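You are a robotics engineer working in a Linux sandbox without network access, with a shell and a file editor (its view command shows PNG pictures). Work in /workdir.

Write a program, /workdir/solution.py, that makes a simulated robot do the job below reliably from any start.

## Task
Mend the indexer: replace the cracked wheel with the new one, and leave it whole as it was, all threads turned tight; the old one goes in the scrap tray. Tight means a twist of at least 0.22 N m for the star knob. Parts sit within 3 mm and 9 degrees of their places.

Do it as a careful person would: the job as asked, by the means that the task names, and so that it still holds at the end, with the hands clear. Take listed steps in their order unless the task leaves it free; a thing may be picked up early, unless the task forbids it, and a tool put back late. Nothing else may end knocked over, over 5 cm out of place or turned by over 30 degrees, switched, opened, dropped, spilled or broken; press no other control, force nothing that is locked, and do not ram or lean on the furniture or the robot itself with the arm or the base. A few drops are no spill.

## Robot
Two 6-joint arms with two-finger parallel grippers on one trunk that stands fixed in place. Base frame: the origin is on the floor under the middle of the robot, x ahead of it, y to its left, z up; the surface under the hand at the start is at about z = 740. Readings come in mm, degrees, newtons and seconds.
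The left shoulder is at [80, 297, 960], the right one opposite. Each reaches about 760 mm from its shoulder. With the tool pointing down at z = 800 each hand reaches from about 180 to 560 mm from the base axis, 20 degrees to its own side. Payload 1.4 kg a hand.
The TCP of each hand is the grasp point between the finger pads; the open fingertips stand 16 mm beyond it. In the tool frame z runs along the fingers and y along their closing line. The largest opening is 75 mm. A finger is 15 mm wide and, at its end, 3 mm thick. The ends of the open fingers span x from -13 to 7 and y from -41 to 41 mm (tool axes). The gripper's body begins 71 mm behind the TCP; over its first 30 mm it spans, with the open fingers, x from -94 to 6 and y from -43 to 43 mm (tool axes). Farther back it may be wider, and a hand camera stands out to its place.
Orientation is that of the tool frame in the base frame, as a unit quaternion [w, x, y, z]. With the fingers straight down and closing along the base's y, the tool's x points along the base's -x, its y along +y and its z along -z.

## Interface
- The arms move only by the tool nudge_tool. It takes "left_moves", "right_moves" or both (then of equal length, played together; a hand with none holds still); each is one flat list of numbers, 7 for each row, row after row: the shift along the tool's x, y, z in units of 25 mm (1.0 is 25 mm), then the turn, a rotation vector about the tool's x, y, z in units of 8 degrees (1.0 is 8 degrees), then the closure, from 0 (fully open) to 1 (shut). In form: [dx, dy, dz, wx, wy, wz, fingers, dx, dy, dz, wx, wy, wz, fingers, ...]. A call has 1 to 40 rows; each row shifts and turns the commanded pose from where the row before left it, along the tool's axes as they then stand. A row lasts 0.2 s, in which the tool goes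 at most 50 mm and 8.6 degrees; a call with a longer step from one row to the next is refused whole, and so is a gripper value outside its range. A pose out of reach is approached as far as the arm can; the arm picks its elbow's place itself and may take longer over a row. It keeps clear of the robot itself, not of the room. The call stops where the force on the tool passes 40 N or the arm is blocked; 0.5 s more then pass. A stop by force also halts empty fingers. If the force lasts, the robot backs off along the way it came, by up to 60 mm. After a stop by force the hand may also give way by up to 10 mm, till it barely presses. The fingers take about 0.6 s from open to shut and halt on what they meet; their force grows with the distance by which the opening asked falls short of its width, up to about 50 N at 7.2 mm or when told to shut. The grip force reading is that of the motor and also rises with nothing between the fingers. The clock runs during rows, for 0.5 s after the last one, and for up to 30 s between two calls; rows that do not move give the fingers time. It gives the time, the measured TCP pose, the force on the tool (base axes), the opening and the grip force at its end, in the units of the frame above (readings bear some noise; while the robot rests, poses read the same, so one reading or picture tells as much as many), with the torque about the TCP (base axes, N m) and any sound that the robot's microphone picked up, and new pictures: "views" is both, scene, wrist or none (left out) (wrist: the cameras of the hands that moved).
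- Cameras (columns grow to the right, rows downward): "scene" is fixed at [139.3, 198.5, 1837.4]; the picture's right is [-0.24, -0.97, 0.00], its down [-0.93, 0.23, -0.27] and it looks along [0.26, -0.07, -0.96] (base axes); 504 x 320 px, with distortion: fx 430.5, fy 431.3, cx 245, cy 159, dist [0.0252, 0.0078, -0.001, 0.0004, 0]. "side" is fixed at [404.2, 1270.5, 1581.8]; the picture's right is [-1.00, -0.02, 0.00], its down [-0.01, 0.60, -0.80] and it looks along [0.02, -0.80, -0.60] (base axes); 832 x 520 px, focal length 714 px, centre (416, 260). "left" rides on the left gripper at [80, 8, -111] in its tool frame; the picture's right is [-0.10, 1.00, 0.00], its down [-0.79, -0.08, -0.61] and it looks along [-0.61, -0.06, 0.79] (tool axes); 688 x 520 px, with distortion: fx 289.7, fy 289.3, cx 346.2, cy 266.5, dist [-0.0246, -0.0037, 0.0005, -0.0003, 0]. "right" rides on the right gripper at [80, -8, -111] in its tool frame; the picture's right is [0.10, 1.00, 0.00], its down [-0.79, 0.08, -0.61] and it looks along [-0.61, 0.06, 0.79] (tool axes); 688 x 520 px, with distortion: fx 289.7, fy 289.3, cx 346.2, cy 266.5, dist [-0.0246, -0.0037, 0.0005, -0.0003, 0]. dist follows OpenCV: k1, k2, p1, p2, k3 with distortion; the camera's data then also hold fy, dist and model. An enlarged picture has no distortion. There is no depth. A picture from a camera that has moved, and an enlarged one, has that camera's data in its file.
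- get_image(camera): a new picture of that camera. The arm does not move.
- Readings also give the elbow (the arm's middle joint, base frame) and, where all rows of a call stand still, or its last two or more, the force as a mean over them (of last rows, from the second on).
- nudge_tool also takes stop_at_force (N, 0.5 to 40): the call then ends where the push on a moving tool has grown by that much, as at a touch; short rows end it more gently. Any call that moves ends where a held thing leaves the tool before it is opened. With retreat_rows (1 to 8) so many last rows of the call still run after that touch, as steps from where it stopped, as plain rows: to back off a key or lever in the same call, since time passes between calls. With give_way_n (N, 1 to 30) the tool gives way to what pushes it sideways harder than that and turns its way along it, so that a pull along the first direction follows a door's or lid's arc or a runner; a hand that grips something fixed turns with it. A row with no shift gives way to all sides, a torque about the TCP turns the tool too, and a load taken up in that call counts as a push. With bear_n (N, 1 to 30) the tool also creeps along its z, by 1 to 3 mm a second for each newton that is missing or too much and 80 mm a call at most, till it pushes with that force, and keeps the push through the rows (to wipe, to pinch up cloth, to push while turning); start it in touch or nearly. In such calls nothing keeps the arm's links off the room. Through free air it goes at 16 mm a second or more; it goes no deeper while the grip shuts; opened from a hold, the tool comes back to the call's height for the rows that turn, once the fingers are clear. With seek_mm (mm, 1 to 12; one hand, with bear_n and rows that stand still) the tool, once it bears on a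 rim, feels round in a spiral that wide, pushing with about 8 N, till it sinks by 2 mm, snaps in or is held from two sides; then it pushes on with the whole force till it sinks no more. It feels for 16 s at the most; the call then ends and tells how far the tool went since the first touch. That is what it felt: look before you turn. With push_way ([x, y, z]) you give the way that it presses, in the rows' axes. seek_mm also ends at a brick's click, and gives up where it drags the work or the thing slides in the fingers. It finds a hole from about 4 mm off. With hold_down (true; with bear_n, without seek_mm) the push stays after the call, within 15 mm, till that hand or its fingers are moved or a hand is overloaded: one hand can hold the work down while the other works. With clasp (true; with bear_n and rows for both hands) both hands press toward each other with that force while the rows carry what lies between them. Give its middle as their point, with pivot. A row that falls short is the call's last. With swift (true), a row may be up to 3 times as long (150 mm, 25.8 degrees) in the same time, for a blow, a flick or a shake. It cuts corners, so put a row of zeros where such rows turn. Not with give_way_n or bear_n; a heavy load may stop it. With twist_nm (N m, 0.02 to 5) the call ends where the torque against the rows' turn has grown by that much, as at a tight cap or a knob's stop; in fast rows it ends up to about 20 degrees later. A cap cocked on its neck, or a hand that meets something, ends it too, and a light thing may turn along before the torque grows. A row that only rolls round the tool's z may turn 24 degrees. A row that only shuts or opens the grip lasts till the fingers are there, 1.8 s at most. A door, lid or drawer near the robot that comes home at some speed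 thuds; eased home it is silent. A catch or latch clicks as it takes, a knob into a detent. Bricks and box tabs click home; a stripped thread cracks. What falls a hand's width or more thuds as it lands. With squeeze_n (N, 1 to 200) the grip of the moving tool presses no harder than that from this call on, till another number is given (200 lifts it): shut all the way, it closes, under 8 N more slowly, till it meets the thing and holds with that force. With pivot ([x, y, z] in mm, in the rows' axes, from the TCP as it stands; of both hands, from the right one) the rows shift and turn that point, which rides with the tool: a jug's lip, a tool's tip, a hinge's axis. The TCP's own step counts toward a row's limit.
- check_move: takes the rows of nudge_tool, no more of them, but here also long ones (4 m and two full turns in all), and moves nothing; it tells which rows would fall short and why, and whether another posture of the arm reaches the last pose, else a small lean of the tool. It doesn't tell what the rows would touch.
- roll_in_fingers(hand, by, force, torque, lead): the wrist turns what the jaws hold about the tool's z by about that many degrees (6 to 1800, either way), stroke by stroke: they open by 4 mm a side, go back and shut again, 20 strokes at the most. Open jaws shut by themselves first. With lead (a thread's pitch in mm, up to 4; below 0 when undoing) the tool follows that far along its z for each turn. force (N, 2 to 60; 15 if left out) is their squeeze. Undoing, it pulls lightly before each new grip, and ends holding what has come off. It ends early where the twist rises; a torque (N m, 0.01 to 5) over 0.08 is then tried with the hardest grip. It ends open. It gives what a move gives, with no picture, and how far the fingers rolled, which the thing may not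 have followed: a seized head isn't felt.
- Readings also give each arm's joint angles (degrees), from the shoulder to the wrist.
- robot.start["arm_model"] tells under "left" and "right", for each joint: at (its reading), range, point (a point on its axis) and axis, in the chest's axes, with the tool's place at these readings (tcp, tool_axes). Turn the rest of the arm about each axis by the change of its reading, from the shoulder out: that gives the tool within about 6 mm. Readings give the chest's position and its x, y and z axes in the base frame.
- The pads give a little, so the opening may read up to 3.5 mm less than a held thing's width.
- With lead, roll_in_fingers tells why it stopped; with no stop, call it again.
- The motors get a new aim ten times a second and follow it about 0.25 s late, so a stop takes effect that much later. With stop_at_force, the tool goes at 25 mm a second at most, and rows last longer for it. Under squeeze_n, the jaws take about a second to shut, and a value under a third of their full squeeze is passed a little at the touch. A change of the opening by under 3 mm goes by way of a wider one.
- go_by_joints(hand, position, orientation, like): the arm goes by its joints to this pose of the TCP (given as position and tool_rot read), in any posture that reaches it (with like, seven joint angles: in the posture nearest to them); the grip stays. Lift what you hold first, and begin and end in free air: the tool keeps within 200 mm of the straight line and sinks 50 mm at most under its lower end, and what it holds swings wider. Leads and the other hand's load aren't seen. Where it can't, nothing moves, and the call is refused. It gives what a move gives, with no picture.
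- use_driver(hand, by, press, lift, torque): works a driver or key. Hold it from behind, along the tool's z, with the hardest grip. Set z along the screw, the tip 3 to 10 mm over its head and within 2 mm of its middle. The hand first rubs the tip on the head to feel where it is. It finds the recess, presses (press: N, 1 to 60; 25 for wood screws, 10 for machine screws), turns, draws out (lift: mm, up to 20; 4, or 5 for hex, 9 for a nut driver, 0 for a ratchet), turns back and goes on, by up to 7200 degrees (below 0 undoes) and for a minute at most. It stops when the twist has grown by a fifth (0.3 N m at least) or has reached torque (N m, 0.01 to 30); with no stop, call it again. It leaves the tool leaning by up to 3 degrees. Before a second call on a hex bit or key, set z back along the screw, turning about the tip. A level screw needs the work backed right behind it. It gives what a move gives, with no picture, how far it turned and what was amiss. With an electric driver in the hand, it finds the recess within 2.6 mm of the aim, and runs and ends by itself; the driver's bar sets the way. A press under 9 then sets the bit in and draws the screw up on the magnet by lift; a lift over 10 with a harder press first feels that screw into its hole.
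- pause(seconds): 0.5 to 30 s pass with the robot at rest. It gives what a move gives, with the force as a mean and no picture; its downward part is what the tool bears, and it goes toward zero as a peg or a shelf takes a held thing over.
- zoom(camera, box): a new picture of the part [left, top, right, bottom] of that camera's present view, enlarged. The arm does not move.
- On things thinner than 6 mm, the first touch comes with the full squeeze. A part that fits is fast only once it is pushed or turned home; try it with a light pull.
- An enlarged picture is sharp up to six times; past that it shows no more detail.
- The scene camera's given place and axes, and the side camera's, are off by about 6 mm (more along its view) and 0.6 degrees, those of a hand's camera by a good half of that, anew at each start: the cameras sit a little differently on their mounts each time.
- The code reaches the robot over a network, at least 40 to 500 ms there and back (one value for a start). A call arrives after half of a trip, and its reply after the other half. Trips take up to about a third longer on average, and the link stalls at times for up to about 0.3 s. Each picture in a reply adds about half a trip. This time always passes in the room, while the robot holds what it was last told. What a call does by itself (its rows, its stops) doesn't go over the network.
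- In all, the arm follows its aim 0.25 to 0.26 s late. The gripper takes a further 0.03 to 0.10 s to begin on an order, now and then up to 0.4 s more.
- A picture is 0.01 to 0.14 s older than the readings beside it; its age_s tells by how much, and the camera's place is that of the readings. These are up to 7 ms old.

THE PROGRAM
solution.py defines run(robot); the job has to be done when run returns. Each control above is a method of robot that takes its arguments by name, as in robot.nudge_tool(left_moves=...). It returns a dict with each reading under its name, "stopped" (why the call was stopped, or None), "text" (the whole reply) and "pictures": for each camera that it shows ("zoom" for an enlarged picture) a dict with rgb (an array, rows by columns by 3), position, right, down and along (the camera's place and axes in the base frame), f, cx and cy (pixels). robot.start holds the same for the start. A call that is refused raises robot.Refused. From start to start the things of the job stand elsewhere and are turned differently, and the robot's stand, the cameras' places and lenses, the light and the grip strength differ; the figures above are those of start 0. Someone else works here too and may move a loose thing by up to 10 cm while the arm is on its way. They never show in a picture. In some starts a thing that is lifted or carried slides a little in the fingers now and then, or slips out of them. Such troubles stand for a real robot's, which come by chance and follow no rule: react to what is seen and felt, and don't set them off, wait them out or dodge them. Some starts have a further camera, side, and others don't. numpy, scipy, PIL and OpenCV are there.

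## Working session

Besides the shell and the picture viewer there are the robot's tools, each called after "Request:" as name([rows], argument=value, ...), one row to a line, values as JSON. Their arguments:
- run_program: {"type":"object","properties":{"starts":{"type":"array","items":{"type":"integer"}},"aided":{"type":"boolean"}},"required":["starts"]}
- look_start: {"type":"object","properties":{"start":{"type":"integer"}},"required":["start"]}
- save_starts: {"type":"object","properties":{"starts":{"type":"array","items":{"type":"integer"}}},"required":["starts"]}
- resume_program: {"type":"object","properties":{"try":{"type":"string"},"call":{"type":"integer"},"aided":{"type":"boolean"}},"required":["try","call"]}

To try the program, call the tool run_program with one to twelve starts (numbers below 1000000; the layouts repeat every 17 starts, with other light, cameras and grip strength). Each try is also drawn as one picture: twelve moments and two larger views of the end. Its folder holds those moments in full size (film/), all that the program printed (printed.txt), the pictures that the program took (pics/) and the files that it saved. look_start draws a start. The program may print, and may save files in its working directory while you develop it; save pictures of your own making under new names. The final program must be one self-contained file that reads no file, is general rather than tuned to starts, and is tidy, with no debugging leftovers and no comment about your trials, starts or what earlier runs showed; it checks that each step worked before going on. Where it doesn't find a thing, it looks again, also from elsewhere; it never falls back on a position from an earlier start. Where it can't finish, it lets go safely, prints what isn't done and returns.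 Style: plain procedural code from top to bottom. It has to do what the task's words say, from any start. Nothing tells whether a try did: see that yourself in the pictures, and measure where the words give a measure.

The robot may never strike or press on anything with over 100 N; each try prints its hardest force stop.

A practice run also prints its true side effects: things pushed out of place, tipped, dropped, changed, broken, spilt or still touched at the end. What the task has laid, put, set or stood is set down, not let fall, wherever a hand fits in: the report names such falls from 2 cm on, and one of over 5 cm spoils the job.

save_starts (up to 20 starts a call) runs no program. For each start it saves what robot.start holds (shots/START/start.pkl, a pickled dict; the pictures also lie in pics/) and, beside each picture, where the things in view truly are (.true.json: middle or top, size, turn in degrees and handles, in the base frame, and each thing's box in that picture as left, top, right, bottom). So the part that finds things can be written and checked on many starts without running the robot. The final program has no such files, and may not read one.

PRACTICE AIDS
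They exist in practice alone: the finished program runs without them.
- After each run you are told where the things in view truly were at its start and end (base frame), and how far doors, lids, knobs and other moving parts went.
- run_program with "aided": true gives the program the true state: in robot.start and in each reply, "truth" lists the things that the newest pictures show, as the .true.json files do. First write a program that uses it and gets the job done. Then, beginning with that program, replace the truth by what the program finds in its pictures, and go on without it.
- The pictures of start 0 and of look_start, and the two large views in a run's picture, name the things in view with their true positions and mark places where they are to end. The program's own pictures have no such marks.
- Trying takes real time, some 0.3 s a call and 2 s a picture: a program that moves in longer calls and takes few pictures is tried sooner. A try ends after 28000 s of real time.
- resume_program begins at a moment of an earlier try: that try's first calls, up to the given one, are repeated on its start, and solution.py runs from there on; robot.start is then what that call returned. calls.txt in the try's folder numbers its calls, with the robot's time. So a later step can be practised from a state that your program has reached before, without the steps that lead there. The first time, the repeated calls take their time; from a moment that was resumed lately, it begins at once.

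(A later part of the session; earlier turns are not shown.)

Request:
run_program(starts=[124,125,126,127,128,129,130,131,132,133,134,135])

```text
start 124: the program ran to its end; ended at 888 s after 570 calls; force stops 0; side effects: none; picture: runs/040_start124/film.png
truly, at the start (base frame, mm): indexer base middle [336.0, 207.0, 806.0], turned -62.0 degrees; new wheel middle [418.0, 411.0, 753.0], turned -136.0 degrees; pocket wheel middle [336.0, 207.0, 830.0], turned -62.0 degrees; timing cam middle [336.0, 207.0, 845.0], turned -62.0 degrees; clamp washer middle [336.0, 207.0, 854.0], turned -62.0 degrees; star knob middle [336.0, 207.0, 867.0], turned -62.0 degrees; cracked wheel middle [336.0, 207.0, 799.0], turned -62.0 degrees; scrap tray top [396.0, -123.0, 744.0], turned -57.0 degrees; scrap tray middle [396.0, -123.0, 754.0], turned -57.0 degrees; spares tray middle [407.0, 429.0, 745.0], turned -92.0 degrees
truly, at the end (base frame, mm): indexer base middle [336.0, 207.0, 806.0], turned -62.0 degrees; new wheel middle [336.0, 207.0, 799.0], turned 117.0 degrees; pocket wheel middle [336.0, 207.0, 830.0], turned -66.0 degrees; timing cam middle [336.0, 207.0, 844.0], turned -68.0 degrees; clamp washer middle [335.0, 207.0, 853.0], turned -53.0 degrees; star knob middle [336.0, 207.0, 867.0], turned 136.0 degrees; cracked wheel middle [402.0, -132.0, 753.0], turned -150.0 degrees; scrap tray top [396.0, -123.0, 744.0], turned -57.0 degrees; spares tray middle [407.0, 429.0, 745.0], turned -92.0 degrees; scrap tray middle [396.0, -123.0, 754.0], turned -57.0 degrees
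The indexer is mended.

start 125: the program ran to its end; ended at 978 s after 558 calls; force stops 0; side effects: none; picture: runs/040_start125/film.png
truly, at the start (base frame, mm): indexer base middle [373.0, 224.0, 806.0], turned -75.0 degrees; new wheel middle [385.0, 447.0, 753.0], turned 80.0 degrees; wheel spacer middle [373.0, 224.0, 815.0], turned -75.0 degrees; pocket wheel middle [373.0, 224.0, 830.0], turned -75.0 degrees; timing cam middle [373.0, 224.0, 845.0], turned -75.0 degrees; clamp washer middle [373.0, 224.0, 854.0], turned -75.0 degrees; star knob middle [373.0, 224.0, 867.0], turned -75.0 degrees; cracked wheel middle [373.0, 224.0, 799.0], turned -75.0 degrees; scrap tray top [336.0, -22.0, 744.0], turned -89.0 degrees; spares tray middle [387.0, 474.0, 745.0], turned -107.0 degrees; scrap tray middle [336.0, -22.0, 754.0], turned -89.0 degrees
truly, at the end (base frame, mm): indexer base middle [373.0, 224.0, 806.0], turned -75.0 degrees; new wheel middle [373.0, 224.0, 799.0], turned 15.0 degrees; wheel spacer middle [372.0, 224.0, 815.0], turned 102.0 degrees; pocket wheel middle [373.0, 224.0, 830.0], turned -78.0 degrees; timing cam middle [373.0, 224.0, 844.0], turned -80.0 degrees; clamp washer middle [373.0, 224.0, 853.0], turned -98.0 degrees; star knob middle [373.0, 224.0, 867.0], turned 139.0 degrees; cracked wheel middle [334.0, -20.0, 753.0], turned 0.0 degrees; scrap tray top [336.0, -22.0, 744.0], turned -89.0 degrees; spares tray middle [387.0, 474.0, 745.0], turned -107.0 degrees; indexer leaflet middle [656.0, 170.0, 873.0], turned -98.0 degrees; scrap tray middle [336.0, -22.0, 754.0], turned -89.0 degrees
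The indexer is mended.

start 126: the program ran to its end; ended at 939 s after 620 calls; force stops 0; side effects: none; picture: runs/040_start126/film.png
truly, at the start (base frame, mm): indexer base middle [382.0, 173.0, 806.0], turned -67.0 degrees; new wheel middle [513.0, 410.0, 753.0], turned -85.0 degrees; wheel spacer middle [382.0, 173.0, 815.0], turned -67.0 degrees; pocket wheel middle [382.0, 173.0, 830.0], turned -67.0 degrees; timing cam middle [382.0, 173.0, 845.0], turned -67.0 degrees; clamp washer middle [382.0, 173.0, 854.0], turned -67.0 degrees; star knob middle [382.0, 173.0, 867.0], turned -67.0 degrees; cracked wheel middle [382.0, 173.0, 799.0], turned -67.0 degrees; scrap tray top [453.0, -140.0, 744.0], turned -83.0 degrees; scrap tray middle [453.0, -140.0, 754.0], turned -83.0 degrees; spares tray middle [505.0, 409.0, 745.0], turned -85.0 degrees
truly, at the end (base frame, mm): indexer base middle [382.0, 173.0, 806.0], turned -67.0 degrees; new wheel middle [382.0, 174.0, 799.0], turned 113.0 degrees; pocket wheel middle [382.0, 173.0, 830.0], turned -70.0 degrees; timing cam middle [382.0, 173.0, 844.0], turned -73.0 degrees; clamp washer middle [381.0, 174.0, 853.0], turned -99.0 degrees; star knob middle [382.0, 173.0, 867.0], turned 139.0 degrees; cracked wheel middle [463.0, -149.0, 753.0], turned -165.0 degrees; scrap tray top [453.0, -140.0, 744.0], turned -83.0 degrees; spares tray middle [505.0, 409.0, 745.0], turned -85.0 degrees; scrap tray middle [453.0, -140.0, 754.0], turned -83.0 degrees
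Trouble: the cracked wheel is not where it was
The indexer is mended.

start 127: the program ran to its end; ended at 926 s after 632 calls; force stops 0; side effects: none; picture: runs/040_start127/film.png
truly, at the start (base frame, mm): indexer base middle [481.0, 110.0, 806.0], turned -124.0 degrees; new wheel middle [571.0, 470.0, 753.0], turned -77.0 degrees; wheel spacer middle [481.0, 110.0, 815.0], turned -124.0 degrees; pocket wheel middle [481.0, 110.0, 830.0], turned -124.0 degrees; timing cam middle [481.0, 110.0, 845.0], turned -124.0 degrees; clamp washer middle [481.0, 110.0, 854.0], turned -124.0 degrees; star knob middle [481.0, 110.0, 867.0], turned -124.0 degrees; cracked wheel middle [481.0, 110.0, 799.0], turned -124.0 degrees; scrap tray top [550.0, -134.0, 744.0], turned -73.0 degrees; scrap tray middle [550.0, -134.0, 754.0], turned -73.0 degrees
truly, at the end (base frame, mm): indexer base middle [481.0, 110.0, 806.0], turned -124.0 degrees; new wheel middle [481.0, 110.0, 799.0], turned -124.0 degrees; wheel spacer middle [480.0, 111.0, 815.0], turned 133.0 degrees; pocket wheel middle [481.0, 110.0, 830.0], turned -127.0 degrees; timing cam middle [481.0, 110.0, 844.0], turned -129.0 degrees; clamp washer middle [480.0, 111.0, 853.0], turned -9.0 degrees; star knob middle [481.0, 110.0, 867.0], turned -99.0 degrees; cracked wheel middle [549.0, -135.0, 753.0], turned -180.0 degrees; scrap tray top [550.0, -134.0, 744.0], turned -73.0 degrees; spares tray middle [572.0, 478.0, 745.0], turned -55.0 degrees; scrap tray middle [550.0, -134.0, 754.0], turned -73.0 degrees
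The indexer is mended.

start 128: the program ran to its end; ended at 1057 s after 606 calls; force stops 0; side effects: none; picture: runs/040_start128/film.png
truly, at the start (base frame, mm): indexer base middle [310.0, 81.0, 806.0], turned -41.0 degrees; new wheel middle [418.0, 410.0, 753.0], turned -78.0 degrees; pocket wheel middle [310.0, 81.0, 830.0], turned -41.0 degrees; timing cam middle [310.0, 81.0, 845.0], turned -41.0 degrees; clamp washer middle [310.0, 81.0, 854.0], turned -41.0 degrees; star knob middle [310.0, 81.0, 867.0], turned -41.0 degrees; cracked wheel middle [310.0, 81.0, 799.0], turned -41.0 degrees; scrap tray top [361.0, -150.0, 744.0], turned -98.0 degrees; scrap tray middle [361.0, -150.0, 754.0], turned -98.0 degrees; spares tray middle [410.0, 408.0, 745.0], turned -78.0 degrees
truly, at the end (base frame, mm): indexer base middle [310.0, 81.0, 806.0], turned -41.0 degrees; new wheel middle [310.0, 81.0, 799.0], turned 138.0 degrees; pocket wheel middle [310.0, 81.0, 830.0], turned -45.0 degrees; timing cam middle [310.0, 81.0, 844.0], turned -47.0 degrees; clamp washer middle [311.0, 81.0, 853.0], turned -71.0 degrees; star knob middle [310.0, 81.0, 867.0], turned 171.0 degrees; cracked wheel middle [364.0, -154.0, 753.0], turned 178.0 degrees; scrap tray top [361.0, -150.0, 744.0], turned -98.0 degrees; spares tray middle [410.0, 408.0, 745.0], turned -78.0 degrees; scrap tray middle [361.0, -150.0, 754.0], turned -98.0 degrees
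The indexer is mended.

start 129: the program ran to its end; ended at 1147 s after 632 calls; force stops 0; side effects: none; picture: runs/040_start129/film.png
truly, at the start (base frame, mm): indexer base middle [458.0, 163.0, 806.0], turned -143.0 degrees; new wheel middle [524.0, 526.0, 753.0], turned -162.0 degrees; pocket wheel middle [458.0, 163.0, 830.0], turned -143.0 degrees; timing cam middle [458.0, 163.0, 845.0], turned -143.0 degrees; clamp washer middle [458.0, 163.0, 854.0], turned -143.0 degrees; star knob middle [458.0, 163.0, 867.0], turned -143.0 degrees; cracked wheel middle [458.0, 163.0, 799.0], turned -143.0 degrees; scrap tray top [499.0, -97.0, 744.0], turned -120.0 degrees; scrap tray middle [499.0, -97.0, 754.0], turned -120.0 degrees
truly, at the end (base frame, mm): indexer base middle [458.0, 163.0, 806.0], turned -143.0 degrees; new wheel middle [458.0, 162.0, 799.0], turned 126.0 degrees; pocket wheel middle [458.0, 163.0, 830.0], turned -147.0 degrees; timing cam middle [458.0, 163.0, 844.0], turned -149.0 degrees; clamp washer middle [458.0, 163.0, 853.0], turned 157.0 degrees; star knob middle [458.0, 163.0, 867.0], turned 6.0 degrees; cracked wheel middle [496.0, -103.0, 753.0], turned 76.0 degrees; scrap tray top [499.0, -97.0, 744.0], turned -120.0 degrees; spares tray middle [547.0, 512.0, 745.0], turned -73.0 degrees; scrap tray middle [499.0, -97.0, 754.0], turned -120.0 degrees
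The indexer is mended.

start 130: the program ran to its end; ended at 1033 s after 634 calls; force stops 0; side effects: none; picture: runs/040_start130/film.png
truly, at the start (base frame, mm): indexer base middle [426.0, 139.0, 806.0], turned -90.0 degrees; new wheel middle [557.0, 444.0, 753.0], turned -108.0 degrees; pocket wheel middle [426.0, 139.0, 830.0], turned -90.0 degrees; timing cam middle [426.0, 139.0, 845.0], turned -90.0 degrees; clamp washer middle [426.0, 139.0, 854.0], turned -90.0 degrees; star knob middle [426.0, 139.0, 867.0], turned -90.0 degrees; cracked wheel middle [426.0, 139.0, 799.0], turned -90.0 degrees; scrap tray top [506.0, -186.0, 744.0], turned -91.0 degrees; scrap tray middle [506.0, -186.0, 754.0], turned -91.0 degrees
truly, at the end (base frame, mm): indexer base middle [425.0, 139.0, 806.0], turned -91.0 degrees; new wheel middle [426.0, 138.0, 799.0], turned -1.0 degrees; pocket wheel middle [425.0, 139.0, 830.0], turned -94.0 degrees; timing cam middle [425.0, 139.0, 844.0], turned -96.0 degrees; clamp washer middle [425.0, 139.0, 853.0], turned -129.0 degrees; star knob middle [425.0, 139.0, 867.0], turned 111.0 degrees; cracked wheel middle [498.0, -187.0, 753.0], turned -45.0 degrees; scrap tray top [506.0, -186.0, 744.0], turned -91.0 degrees; spares tray middle [536.0, 477.0, 745.0], turned -113.0 degrees; scrap tray middle [506.0, -186.0, 754.0], turned -91.0 degrees
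The indexer is mended.

start 131: the program ran to its end; ended at 993 s after 595 calls; force stops 0; side effects: none; picture: runs/040_start131/film.png
truly, at the start (base frame, mm): indexer base middle [426.0, 52.0, 806.0], turned -45.0 degrees; new wheel middle [402.0, 329.0, 753.0], turned 158.0 degrees; pocket wheel middle [426.0, 52.0, 830.0], turned -45.0 degrees; timing cam middle [426.0, 52.0, 845.0], turned -45.0 degrees; clamp washer middle [426.0, 52.0, 854.0], turned -45.0 degrees; star knob middle [426.0, 52.0, 867.0], turned -45.0 degrees; cracked wheel middle [426.0, 52.0, 799.0], turned -45.0 degrees; scrap tray top [407.0, -219.0, 744.0], turned -105.0 degrees; scrap tray middle [407.0, -219.0, 754.0], turned -105.0 degrees; spares tray middle [428.0, 309.0, 745.0], turned -80.0 degrees
truly, at the end (base frame, mm): indexer base middle [426.0, 52.0, 806.0], turned -45.0 degrees; new wheel middle [426.0, 52.0, 799.0], turned 45.0 degrees; pocket wheel middle [426.0, 52.0, 830.0], turned -48.0 degrees; timing cam middle [426.0, 52.0, 844.0], turned -51.0 degrees; clamp washer middle [427.0, 52.0, 853.0], turned -114.0 degrees; star knob middle [426.0, 52.0, 867.0], turned -50.0 degrees; cracked wheel middle [408.0, -220.0, 753.0], turned -74.0 degrees; scrap tray top [407.0, -219.0, 744.0], turned -105.0 degrees; spares tray middle [428.0, 309.0, 745.0], turned -80.0 degrees; scrap tray middle [407.0, -219.0, 754.0], turned -105.0 degrees
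The indexer is mended.

start 132: the program ran to its end; ended at 971 s after 595 calls; force stops 0; side effects: none; picture: runs/040_start132/film.png
truly, at the start (base frame, mm): indexer base middle [358.0, 26.0, 806.0], turned -141.0 degrees; new wheel middle [351.0, 265.0, 753.0], turned 15.0 degrees; pocket wheel middle [358.0, 26.0, 830.0], turned -141.0 degrees; timing cam middle [358.0, 26.0, 845.0], turned -141.0 degrees; clamp washer middle [358.0, 26.0, 854.0], turned -141.0 degrees; star knob middle [358.0, 26.0, 867.0], turned -141.0 degrees; cracked wheel middle [358.0, 26.0, 799.0], turned -141.0 degrees; scrap tray top [406.0, -250.0, 744.0], turned -79.0 degrees; spares tray middle [384.0, 263.0, 745.0], turned -78.0 degrees; scrap tray middle [406.0, -250.0, 754.0], turned -79.0 degrees; indexer leaflet middle [664.0, -6.0, 873.0], turned -88.0 degrees
truly, at the end (base frame, mm): indexer base middle [358.0, 26.0, 806.0], turned -141.0 degrees; new wheel middle [357.0, 26.0, 799.0], turned 38.0 degrees; pocket wheel middle [358.0, 26.0, 830.0], turned -144.0 degrees; timing cam middle [358.0, 26.0, 844.0], turned -147.0 degrees; clamp washer middle [357.0, 26.0, 853.0], turned -175.0 degrees; star knob middle [358.0, 26.0, 867.0], turned 73.0 degrees; cracked wheel middle [406.0, -257.0, 753.0], turned 74.0 degrees; scrap tray top [406.0, -250.0, 744.0], turned -79.0 degrees; spares tray middle [384.0, 263.0, 745.0], turned -78.0 degrees; scrap tray middle [406.0, -250.0, 754.0], turned -79.0 degrees
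Trouble: the new wheel is not where it was
The indexer is mended.

start 133: the program ran to its end; ended at 1154 s after 622 calls; force stops 0; side effects: none; picture: runs/040_start133/film.png
truly, at the start (base frame, mm): indexer base middle [402.0, 105.0, 806.0], turned -53.0 degrees; new wheel middle [381.0, 442.0, 753.0], turned 23.0 degrees; pocket wheel middle [402.0, 105.0, 830.0], turned -53.0 degrees; timing cam middle [402.0, 105.0, 845.0], turned -53.0 degrees; clamp washer middle [402.0, 105.0, 854.0], turned -53.0 degrees; star knob middle [402.0, 105.0, 867.0], turned -53.0 degrees; cracked wheel middle [402.0, 105.0, 799.0], turned -53.0 degrees; scrap tray top [548.0, -239.0, 744.0], turned -93.0 degrees; spares tray middle [389.0, 421.0, 745.0], turned -118.0 degrees; scrap tray middle [548.0, -239.0, 754.0], turned -93.0 degrees
truly, at the end (base frame, mm): indexer base middle [401.0, 105.0, 806.0], turned -54.0 degrees; new wheel middle [401.0, 105.0, 799.0], turned -144.0 degrees; pocket wheel middle [401.0, 105.0, 830.0], turned -57.0 degrees; timing cam middle [401.0, 105.0, 844.0], turned -60.0 degrees; clamp washer middle [401.0, 105.0, 853.0], turned -115.0 degrees; star knob middle [401.0, 105.0, 867.0], turned 155.0 degrees; cracked wheel middle [542.0, -241.0, 753.0], turned -151.0 degrees; scrap tray top [548.0, -239.0, 744.0], turned -93.0 degrees; spares tray middle [389.0, 421.0, 745.0], turned -118.0 degrees; scrap tray middle [548.0, -239.0, 754.0], turned -93.0 degrees
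Trouble: the cracked wheel slipped out of the right hand
Trouble: the cracked wheel slipped out of the right hand
The indexer is mended.

start 134: the program ran to its end; ended at 957 s after 594 calls; force stops 0; side effects: none; picture: runs/040_start134/film.png
truly, at the start (base frame, mm): indexer base middle [342.0, 44.0, 806.0], turned -41.0 degrees; new wheel middle [462.0, 282.0, 753.0], turned 167.0 degrees; pocket wheel middle [342.0, 44.0, 830.0], turned -41.0 degrees; timing cam middle [342.0, 44.0, 845.0], turned -41.0 degrees; clamp washer middle [342.0, 44.0, 854.0], turned -41.0 degrees; star knob middle [342.0, 44.0, 867.0], turned -41.0 degrees; cracked wheel middle [342.0, 44.0, 799.0], turned -41.0 degrees; scrap tray top [414.0, -280.0, 744.0], turned -70.0 degrees; scrap tray middle [414.0, -280.0, 754.0], turned -70.0 degrees; spares tray middle [461.0, 310.0, 745.0], turned -102.0 degrees
truly, at the end (base frame, mm): indexer base middle [342.0, 44.0, 806.0], turned -41.0 degrees; new wheel middle [343.0, 44.0, 799.0], turned 49.0 degrees; pocket wheel middle [342.0, 44.0, 830.0], turned -43.0 degrees; timing cam middle [342.0, 44.0, 844.0], turned -46.0 degrees; clamp washer middle [342.0, 43.0, 853.0], turned -37.0 degrees; star knob middle [342.0, 44.0, 867.0], turned 174.0 degrees; cracked wheel middle [418.0, -283.0, 753.0], turned -180.0 degrees; scrap tray top [414.0, -280.0, 744.0], turned -70.0 degrees; scrap tray middle [414.0, -280.0, 754.0], turned -70.0 degrees; spares tray middle [461.0, 310.0, 745.0], turned -102.0 degrees
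The indexer is mended.

start 135: the program ran to its end; ended at 1094 s after 583 calls; force stops 0; side effects: none; picture: runs/040_start135/film.png
truly, at the start (base frame, mm): indexer base middle [390.0, 54.0, 806.0], turned -122.0 degrees; new wheel middle [498.0, 310.0, 753.0], turned -52.0 degrees; pocket wheel middle [390.0, 54.0, 830.0], turned -122.0 degrees; timing cam middle [390.0, 54.0, 845.0], turned -122.0 degrees; clamp washer middle [390.0, 54.0, 854.0], turned -122.0 degrees; star knob middle [390.0, 54.0, 867.0], turned -122.0 degrees; cracked wheel middle [390.0, 54.0, 799.0], turned -122.0 degrees; scrap tray top [475.0, -223.0, 744.0], turned -57.0 degrees; scrap tray middle [475.0, -223.0, 754.0], turned -57.0 degrees; spares tray middle [510.0, 331.0, 745.0], turned -94.0 degrees
truly, at the end (base frame, mm): indexer base middle [390.0, 54.0, 806.0], turned -122.0 degrees; new wheel middle [390.0, 54.0, 799.0], turned 148.0 degrees; pocket wheel middle [390.0, 54.0, 830.0], turned -125.0 degrees; timing cam middle [390.0, 54.0, 844.0], turned -127.0 degrees; clamp washer middle [390.0, 54.0, 853.0], turned 157.0 degrees; star knob middle [390.0, 54.0, 867.0], turned 93.0 degrees; cracked wheel middle [479.0, -225.0, 753.0], turned 106.0 degrees; scrap tray top [475.0, -223.0, 744.0], turned -57.0 degrees; scrap tray middle [475.0, -223.0, 754.0], turned -57.0 degrees; spares tray middle [510.0, 331.0, 745.0], turned -94.0 degrees
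The indexer is mended.
```

View /workdir/runs/040_start133/film.png

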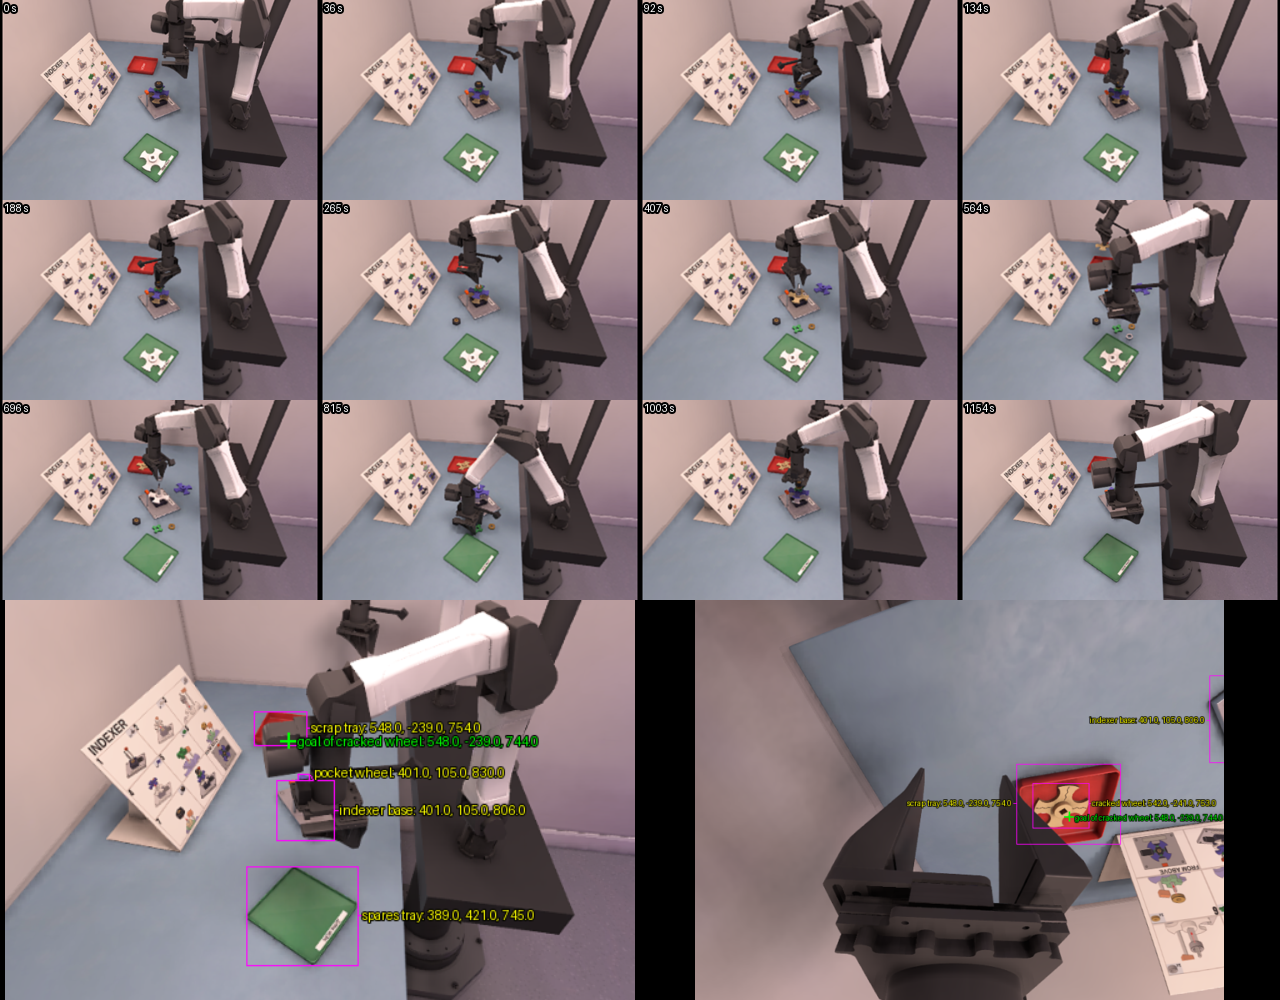

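```bash
cd /workdir; rm -rf runs/040_*/pics; md5sum solution.py
```

```text
bc9cf93fe1f8e97ab4a0f9d38ca9b54e  solution.py
```

Request:
run_program(starts=[136,137,138,139,140,141,142,143,144,145,146,147])

```text
start 136: the program ran to its end; ended at 903 s after 566 calls; force stops 0; side effects: none; picture: runs/041_start136/film.png
truly, at the start (base frame, mm): indexer base middle [424.0, 162.0, 806.0], turned -104.0 degrees; new wheel middle [400.0, 530.0, 753.0], turned -135.0 degrees; wheel spacer middle [424.0, 162.0, 815.0], turned -104.0 degrees; pocket wheel middle [424.0, 162.0, 830.0], turned -104.0 degrees; timing cam middle [424.0, 162.0, 845.0], turned -104.0 degrees; clamp washer middle [424.0, 162.0, 854.0], turned -104.0 degrees; star knob middle [424.0, 162.0, 867.0], turned -104.0 degrees; cracked wheel middle [424.0, 162.0, 799.0], turned -104.0 degrees; scrap tray top [449.0, -79.0, 744.0], turned -88.0 degrees; scrap tray middle [449.0, -79.0, 754.0], turned -88.0 degrees; spares tray middle [426.0, 502.0, 745.0], turned -100.0 degrees; indexer leaflet middle [717.0, 188.0, 873.0], turned -108.0 degrees
truly, at the end (base frame, mm): indexer base middle [424.0, 163.0, 806.0], turned -104.0 degrees; new wheel middle [424.0, 162.0, 799.0], turned 76.0 degrees; wheel spacer middle [424.0, 163.0, 815.0], turned -3.0 degrees; pocket wheel middle [424.0, 163.0, 830.0], turned -107.0 degrees; timing cam middle [424.0, 163.0, 844.0], turned -110.0 degrees; clamp washer middle [424.0, 163.0, 853.0], turned -114.0 degrees; star knob middle [424.0, 163.0, 867.0], turned 102.0 degrees; cracked wheel middle [450.0, -75.0, 753.0], turned -136.0 degrees; scrap tray top [449.0, -79.0, 744.0], turned -88.0 degrees; spares tray middle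 [426.0, 502.0, 745.0], turned -100.0 degrees; scrap tray middle [449.0, -79.0, 754.0], turned -88.0 degrees
The indexer is mended.

start 137: the program ran to its end; ended at 863 s after 576 calls; force stops 0; side effects: none; picture: runs/041_start137/film.png
truly, at the start (base frame, mm): indexer base middle [349.0, 62.0, 806.0], turned -91.0 degrees; new wheel middle [366.0, 245.0, 749.0], turned 39.0 degrees; pocket wheel middle [349.0, 62.0, 830.0], turned -91.0 degrees; timing cam middle [349.0, 62.0, 845.0], turned -91.0 degrees; clamp washer middle [349.0, 62.0, 854.0], turned -91.0 degrees; star knob middle [349.0, 62.0, 867.0], turned -91.0 degrees; cracked wheel middle [349.0, 62.0, 799.0], turned -91.0 degrees; scrap tray top [399.0, -201.0, 744.0], turned -87.0 degrees; scrap tray middle [399.0, -201.0, 754.0], turned -87.0 degrees; spares tray middle [368.0, 413.0, 745.0], turned -82.0 degrees
truly, at the end (base frame, mm): indexer base middle [349.0, 62.0, 806.0], turned -91.0 degrees; new wheel middle [349.0, 62.0, 799.0], turned -91.0 degrees; pocket wheel middle [349.0, 62.0, 830.0], turned -94.0 degrees; timing cam middle [349.0, 62.0, 844.0], turned -97.0 degrees; clamp washer middle [350.0, 62.0, 853.0], turned -113.0 degrees; star knob middle [349.0, 62.0, 867.0], turned 123.0 degrees; cracked wheel middle [394.0, -217.0, 753.0], turned 120.0 degrees; scrap tray top [399.0, -201.0, 744.0], turned -87.0 degrees; spares tray middle [368.0, 413.0, 745.0], turned -82.0 degrees; scrap tray middle [399.0, -201.0, 754.0], turned -87.0 degrees
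Trouble: the washer is not where it was
The indexer is mended.

start 138: the program ran to its end; ended at 806 s after 576 calls; force stops 0; side effects: none; picture: runs/041_start138/film.png
truly, at the start (base frame, mm): indexer base middle [361.0, 176.0, 806.0], turned -61.0 degrees; new wheel middle [400.0, 571.0, 753.0], turned 19.0 degrees; pocket wheel middle [361.0, 176.0, 830.0], turned -61.0 degrees; timing cam middle [361.0, 176.0, 845.0], turned -61.0 degrees; clamp washer middle [361.0, 176.0, 854.0], turned -61.0 degrees; star knob middle [361.0, 176.0, 867.0], turned -61.0 degrees; cracked wheel middle [361.0, 176.0, 799.0], turned -61.0 degrees; scrap tray top [387.0, -55.0, 744.0], turned -95.0 degrees; scrap tray middle [387.0, -55.0, 754.0], turned -95.0 degrees; spares tray middle [400.0, 550.0, 745.0], turned -121.0 degrees
truly, at the end (base frame, mm): indexer base middle [361.0, 176.0, 806.0], turned -61.0 degrees; new wheel middle [361.0, 176.0, 799.0], turned -61.0 degrees; pocket wheel middle [361.0, 176.0, 830.0], turned -64.0 degrees; timing cam middle [361.0, 176.0, 844.0], turned -67.0 degrees; clamp washer middle [361.0, 176.0, 853.0], turned -24.0 degrees; star knob middle [361.0, 176.0, 867.0], turned 162.0 degrees; cracked wheel middle [384.0, -56.0, 753.0], turned -46.0 degrees; scrap tray top [387.0, -55.0, 744.0], turned -95.0 degrees; spares tray middle [400.0, 550.0, 745.0], turned -121.0 degrees; scrap tray middle [387.0, -55.0, 754.0], turned -95.0 degrees
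The indexer is mended.

start 139: the program ran to its end; ended at 1012 s after 595 calls; force stops 0; side effects: none; picture: runs/041_start139/film.png
truly, at the start (base frame, mm): indexer base middle [459.0, 99.0, 806.0], turned -127.0 degrees; new wheel middle [515.0, 463.0, 753.0], turned -54.0 degrees; pocket wheel middle [459.0, 99.0, 830.0], turned -127.0 degrees; timing cam middle [459.0, 99.0, 845.0], turned -127.0 degrees; clamp washer middle [459.0, 99.0, 854.0], turned -127.0 degrees; star knob middle [459.0, 99.0, 867.0], turned -127.0 degrees; cracked wheel middle [459.0, 99.0, 799.0], turned -127.0 degrees; scrap tray top [467.0, -145.0, 744.0], turned -86.0 degrees; scrap tray middle [467.0, -145.0, 754.0], turned -86.0 degrees
truly, at the end (base frame, mm): indexer base middle [459.0, 99.0, 806.0], turned -127.0 degrees; new wheel middle [458.0, 99.0, 799.0], turned 52.0 degrees; pocket wheel middle [459.0, 99.0, 830.0], turned -131.0 degrees; timing cam middle [459.0, 99.0, 844.0], turned -133.0 degrees; clamp washer middle [458.0, 100.0, 853.0], turned 171.0 degrees; star knob middle [459.0, 99.0, 867.0], turned -133.0 degrees; cracked wheel middle [470.0, -151.0, 753.0], turned -179.0 degrees; scrap tray top [467.0, -146.0, 744.0], turned -86.0 degrees; spares tray middle [539.0, 470.0, 745.0], turned -81.0 degrees; scrap tray middle [467.0, -146.0, 754.0], turned -86.0 degrees
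The indexer is mended.

start 140: the program ran to its end; ended at 1066 s after 580 calls; force stops 0; side effects: none; picture: runs/041_start140/film.png
truly, at the start (base frame, mm): indexer base middle [416.0, 225.0, 806.0], turned -105.0 degrees; new wheel middle [386.0, 460.0, 753.0], turned 32.0 degrees; pocket wheel middle [416.0, 225.0, 830.0], turned -105.0 degrees; timing cam middle [416.0, 225.0, 845.0], turned -105.0 degrees; clamp washer middle [416.0, 225.0, 854.0], turned -105.0 degrees; star knob middle [416.0, 225.0, 867.0], turned -105.0 degrees; cracked wheel middle [416.0, 225.0, 799.0], turned -105.0 degrees; scrap tray top [358.0, -46.0, 744.0], turned -97.0 degrees; scrap tray middle [358.0, -46.0, 754.0], turned -97.0 degrees; spares tray middle [380.0, 487.0, 745.0], turned -61.0 degrees
truly, at the end (base frame, mm): indexer base middle [416.0, 225.0, 806.0], turned -105.0 degrees; new wheel middle [415.0, 225.0, 799.0], turned 165.0 degrees; pocket wheel middle [416.0, 225.0, 830.0], turned -108.0 degrees; timing cam middle [416.0, 225.0, 844.0], turned -110.0 degrees; clamp washer middle [415.0, 225.0, 853.0], turned -144.0 degrees; star knob middle [416.0, 225.0, 867.0], turned 103.0 degrees; cracked wheel middle [349.0, -34.0, 753.0], turned -135.0 degrees; scrap tray top [358.0, -46.0, 744.0], turned -97.0 degrees; spares tray middle [380.0, 487.0, 745.0], turned -61.0 degrees; scrap tray middle [358.0, -46.0, 754.0], turned -97.0 degrees
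The indexer is mended.

start 141: the program ran to its end; ended at 870 s after 557 calls; force stops 0; side effects: none; picture: runs/041_start141/film.png
truly, at the start (base frame, mm): indexer base middle [336.0, 207.0, 806.0], turned -62.0 degrees; new wheel middle [418.0, 411.0, 753.0], turned -136.0 degrees; pocket wheel middle [336.0, 207.0, 830.0], turned -62.0 degrees; timing cam middle [336.0, 207.0, 845.0], turned -62.0 degrees; clamp washer middle [336.0, 207.0, 854.0], turned -62.0 degrees; star knob middle [336.0, 207.0, 867.0], turned -62.0 degrees; cracked wheel middle [336.0, 207.0, 799.0], turned -62.0 degrees; scrap tray top [396.0, -123.0, 744.0], turned -57.0 degrees; scrap tray middle [396.0, -123.0, 754.0], turned -57.0 degrees; spares tray middle [407.0, 429.0, 745.0], turned -92.0 degrees
truly, at the end (base frame, mm): indexer base middle [335.0, 207.0, 806.0], turned -62.0 degrees; new wheel middle [335.0, 207.0, 799.0], turned 117.0 degrees; pocket wheel middle [336.0, 207.0, 830.0], turned -66.0 degrees; timing cam middle [335.0, 207.0, 844.0], turned -68.0 degrees; clamp washer middle [336.0, 207.0, 853.0], turned -69.0 degrees; star knob middle [335.0, 207.0, 867.0], turned 136.0 degrees; cracked wheel middle [387.0, -118.0, 753.0], turned -135.0 degrees; scrap tray top [396.0, -123.0, 744.0], turned -57.0 degrees; spares tray middle [407.0, 429.0, 745.0], turned -92.0 degrees; scrap tray middle [396.0, -123.0, 754.0], turned -57.0 degrees
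The indexer is mended.

start 142: the program ran to its end; ended at 885 s after 571 calls; force stops 0; side effects: none; picture: runs/041_start142/film.png
truly, at the start (base frame, mm): indexer base middle [373.0, 224.0, 806.0], turned -75.0 degrees; new wheel middle [385.0, 447.0, 753.0], turned 80.0 degrees; pocket wheel middle [373.0, 224.0, 830.0], turned -75.0 degrees; timing cam middle [373.0, 224.0, 845.0], turned -75.0 degrees; clamp washer middle [373.0, 224.0, 854.0], turned -75.0 degrees; star knob middle [373.0, 224.0, 867.0], turned -75.0 degrees; cracked wheel middle [373.0, 224.0, 799.0], turned -75.0 degrees; scrap tray top [336.0, -22.0, 744.0], turned -89.0 degrees; spares tray middle [387.0, 474.0, 745.0], turned -107.0 degrees; scrap tray middle [336.0, -22.0, 754.0], turned -89.0 degrees
truly, at the end (base frame, mm): indexer base middle [373.0, 224.0, 806.0], turned -75.0 degrees; new wheel middle [372.0, 224.0, 799.0], turned 15.0 degrees; pocket wheel middle [373.0, 224.0, 830.0], turned -78.0 degrees; timing cam middle [373.0, 224.0, 844.0], turned -81.0 degrees; clamp washer middle [372.0, 224.0, 853.0], turned -144.0 degrees; star knob middle [373.0, 224.0, 867.0], turned 124.0 degrees; cracked wheel middle [335.0, -20.0, 753.0], turned -1.0 degrees; scrap tray top [336.0, -22.0, 744.0], turned -89.0 degrees; spares tray middle [387.0, 474.0, 745.0], turned -107.0 degrees; indexer leaflet middle [656.0, 170.0, 873.0], turned -98.0 degrees; scrap tray middle [336.0, -22.0, 754.0], turned -89.0 degrees
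The indexer is mended.

start 143: the program ran to its end; ended at 1013 s after 571 calls; force stops 0; side effects: none; picture: runs/041_start143/film.png
truly, at the start (base frame, mm): indexer base middle [382.0, 173.0, 806.0], turned -67.0 degrees; new wheel middle [513.0, 410.0, 753.0], turned -85.0 degrees; pocket wheel middle [382.0, 173.0, 830.0], turned -67.0 degrees; timing cam middle [382.0, 173.0, 845.0], turned -67.0 degrees; clamp washer middle [382.0, 173.0, 854.0], turned -67.0 degrees; star knob middle [382.0, 173.0, 867.0], turned -67.0 degrees; cracked wheel middle [382.0, 173.0, 799.0], turned -67.0 degrees; scrap tray top [453.0, -140.0, 744.0], turned -83.0 degrees; scrap tray middle [453.0, -140.0, 754.0], turned -83.0 degrees; spares tray middle [505.0, 409.0, 745.0], turned -85.0 degrees
truly, at the end (base frame, mm): indexer base middle [382.0, 173.0, 806.0], turned -67.0 degrees; new wheel middle [382.0, 174.0, 799.0], turned -157.0 degrees; pocket wheel middle [382.0, 173.0, 830.0], turned -70.0 degrees; timing cam middle [382.0, 173.0, 844.0], turned -72.0 degrees; clamp washer middle [382.0, 174.0, 853.0], turned -86.0 degrees; star knob middle [382.0, 173.0, 867.0], turned 149.0 degrees; cracked wheel middle [456.0, -149.0, 753.0], turned -106.0 degrees; scrap tray top [453.0, -140.0, 744.0], turned -83.0 degrees; spares tray middle [505.0, 409.0, 745.0], turned -85.0 degrees; scrap tray middle [453.0, -140.0, 754.0], turned -83.0 degrees
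The indexer is mended.

start 144: the program ran to its end; ended at 1020 s after 640 calls; force stops 0; side effects: none; picture: runs/041_start144/film.png
truly, at the start (base frame, mm): indexer base middle [481.0, 111.0, 806.0], turned -124.0 degrees; new wheel middle [571.0, 470.0, 753.0], turned -77.0 degrees; pocket wheel middle [481.0, 111.0, 830.0], turned -124.0 degrees; timing cam middle [481.0, 111.0, 845.0], turned -124.0 degrees; clamp washer middle [481.0, 111.0, 854.0], turned -124.0 degrees; star knob middle [481.0, 111.0, 867.0], turned -124.0 degrees; cracked wheel middle [481.0, 111.0, 799.0], turned -124.0 degrees; scrap tray top [550.0, -134.0, 744.0], turned -73.0 degrees; scrap tray middle [550.0, -134.0, 754.0], turned -73.0 degrees
truly, at the end (base frame, mm): indexer base middle [481.0, 111.0, 806.0], turned -124.0 degrees; new wheel middle [481.0, 111.0, 799.0], turned -124.0 degrees; pocket wheel middle [481.0, 111.0, 830.0], turned -127.0 degrees; timing cam middle [481.0, 111.0, 844.0], turned -129.0 degrees; clamp washer middle [481.0, 111.0, 853.0], turned -8.0 degrees; star knob middle [481.0, 111.0, 867.0], turned 62.0 degrees; cracked wheel middle [545.0, -139.0, 753.0], turned 166.0 degrees; scrap tray top [550.0, -134.0, 744.0], turned -73.0 degrees; spares tray middle [572.0, 478.0, 745.0], turned -55.0 degrees; scrap tray middle [550.0, -134.0, 754.0], turned -73.0 degrees
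The indexer is mended.

start 145: the program ran to its end; ended at 825 s after 575 calls; force stops 0; side effects: none; picture: runs/041_start145/film.png
truly, at the start (base frame, mm): indexer base middle [310.0, 81.0, 806.0], turned -41.0 degrees; new wheel middle [418.0, 410.0, 753.0], turned -78.0 degrees; pocket wheel middle [310.0, 81.0, 830.0], turned -41.0 degrees; timing cam middle [310.0, 81.0, 845.0], turned -41.0 degrees; clamp washer middle [310.0, 81.0, 854.0], turned -41.0 degrees; star knob middle [310.0, 81.0, 867.0], turned -41.0 degrees; cracked wheel middle [310.0, 81.0, 799.0], turned -41.0 degrees; scrap tray top [361.0, -150.0, 744.0], turned -98.0 degrees; scrap tray middle [361.0, -150.0, 754.0], turned -98.0 degrees; spares tray middle [410.0, 408.0, 745.0], turned -78.0 degrees
truly, at the end (base frame, mm): indexer base middle [310.0, 81.0, 806.0], turned -41.0 degrees; new wheel middle [310.0, 81.0, 799.0], turned 138.0 degrees; pocket wheel middle [310.0, 81.0, 830.0], turned -45.0 degrees; timing cam middle [310.0, 81.0, 844.0], turned -47.0 degrees; clamp washer middle [311.0, 80.0, 853.0], turned -70.0 degrees; star knob middle [310.0, 81.0, 867.0], turned 166.0 degrees; cracked wheel middle [361.0, -154.0, 753.0], turned 178.0 degrees; scrap tray top [361.0, -150.0, 744.0], turned -98.0 degrees; spares tray middle [410.0, 408.0, 745.0], turned -78.0 degrees; scrap tray middle [361.0, -150.0, 754.0], turned -98.0 degrees
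The indexer is mended.

start 146: the program ran to its end; ended at 957 s after 634 calls; force stops 0; side effects: none; picture: runs/041_start146/film.png
truly, at the start (base frame, mm): indexer base middle [458.0, 163.0, 806.0], turned -143.0 degrees; new wheel middle [524.0, 526.0, 753.0], turned -162.0 degrees; pocket wheel middle [458.0, 163.0, 830.0], turned -143.0 degrees; timing cam middle [458.0, 163.0, 845.0], turned -143.0 degrees; clamp washer middle [458.0, 163.0, 854.0], turned -143.0 degrees; star knob middle [458.0, 163.0, 867.0], turned -143.0 degrees; cracked wheel middle [458.0, 163.0, 799.0], turned -143.0 degrees; scrap tray top [499.0, -97.0, 744.0], turned -120.0 degrees; scrap tray middle [499.0, -97.0, 754.0], turned -120.0 degrees; spares tray middle [547.0, 512.0, 745.0], turned -73.0 degrees
truly, at the end (base frame, mm): indexer base middle [458.0, 163.0, 806.0], turned -144.0 degrees; new wheel middle [457.0, 163.0, 799.0], turned 126.0 degrees; pocket wheel middle [458.0, 163.0, 830.0], turned -147.0 degrees; timing cam middle [458.0, 163.0, 844.0], turned -149.0 degrees; clamp washer middle [458.0, 163.0, 853.0], turned 158.0 degrees; star knob middle [458.0, 163.0, 867.0], turned 4.0 degrees; cracked wheel middle [493.0, -107.0, 753.0], turned 106.0 degrees; scrap tray top [499.0, -97.0, 744.0], turned -120.0 degrees; spares tray middle [547.0, 512.0, 745.0], turned -73.0 degrees; scrap tray middle [499.0, -97.0, 754.0], turned -120.0 degrees
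The indexer is mended.

start 147: the program ran to its end; ended at 1032 s after 599 calls; force stops 0; side effects: none; picture: runs/041_start147/film.png
truly, at the start (base frame, mm): indexer base middle [426.0, 139.0, 806.0], turned -90.0 degrees; new wheel middle [557.0, 444.0, 753.0], turned -108.0 degrees; pocket wheel middle [426.0, 139.0, 830.0], turned -90.0 degrees; timing cam middle [426.0, 139.0, 845.0], turned -90.0 degrees; clamp washer middle [426.0, 139.0, 854.0], turned -90.0 degrees; star knob middle [426.0, 139.0, 867.0], turned -90.0 degrees; cracked wheel middle [426.0, 139.0, 799.0], turned -90.0 degrees; scrap tray top [506.0, -186.0, 744.0], turned -91.0 degrees; scrap tray middle [506.0, -186.0, 754.0], turned -91.0 degrees; spares tray middle [536.0, 477.0, 745.0], turned -113.0 degrees
truly, at the end (base frame, mm): indexer base middle [426.0, 139.0, 806.0], turned -90.0 degrees; new wheel middle [426.0, 139.0, 799.0], turned 0.0 degrees; pocket wheel middle [426.0, 139.0, 830.0], turned -93.0 degrees; timing cam middle [426.0, 139.0, 844.0], turned -96.0 degrees; clamp washer middle [426.0, 140.0, 853.0], turned -38.0 degrees; star knob middle [426.0, 139.0, 867.0], turned 109.0 degrees; cracked wheel middle [504.0, -192.0, 753.0], turned -60.0 degrees; scrap tray top [506.0, -186.0, 744.0], turned -91.0 degrees; spares tray middle [536.0, 477.0, 745.0], turned -113.0 degrees; scrap tray middle [506.0, -186.0, 754.0], turned -91.0 degrees
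The indexer is mended.
```

```bash
cd /workdir; rm -rf runs/041_*/pics; md5sum solution.py runs/040_start124/solution.py runs/041_start147/solution.py; grep -c -i -E "truth|pickle|open\(" solution.py; cat runs/04[01]_*/printed.txt | sort | uniq -c
```

```text
bc9cf93fe1f8e97ab4a0f9d38ca9b54e  solution.py
bc9cf93fe1f8e97ab4a0f9d38ca9b54e  runs/040_start124/solution.py
bc9cf93fe1f8e97ab4a0f9d38ca9b54e  runs/041_start147/solution.py
0
     24 The indexer is mended.
      1 Trouble: the cracked wheel is not where it was
      2 Trouble: the cracked wheel slipped out of the right hand
      1 Trouble: the new wheel is not where it was
      1 Trouble: the washer is not where it was
```

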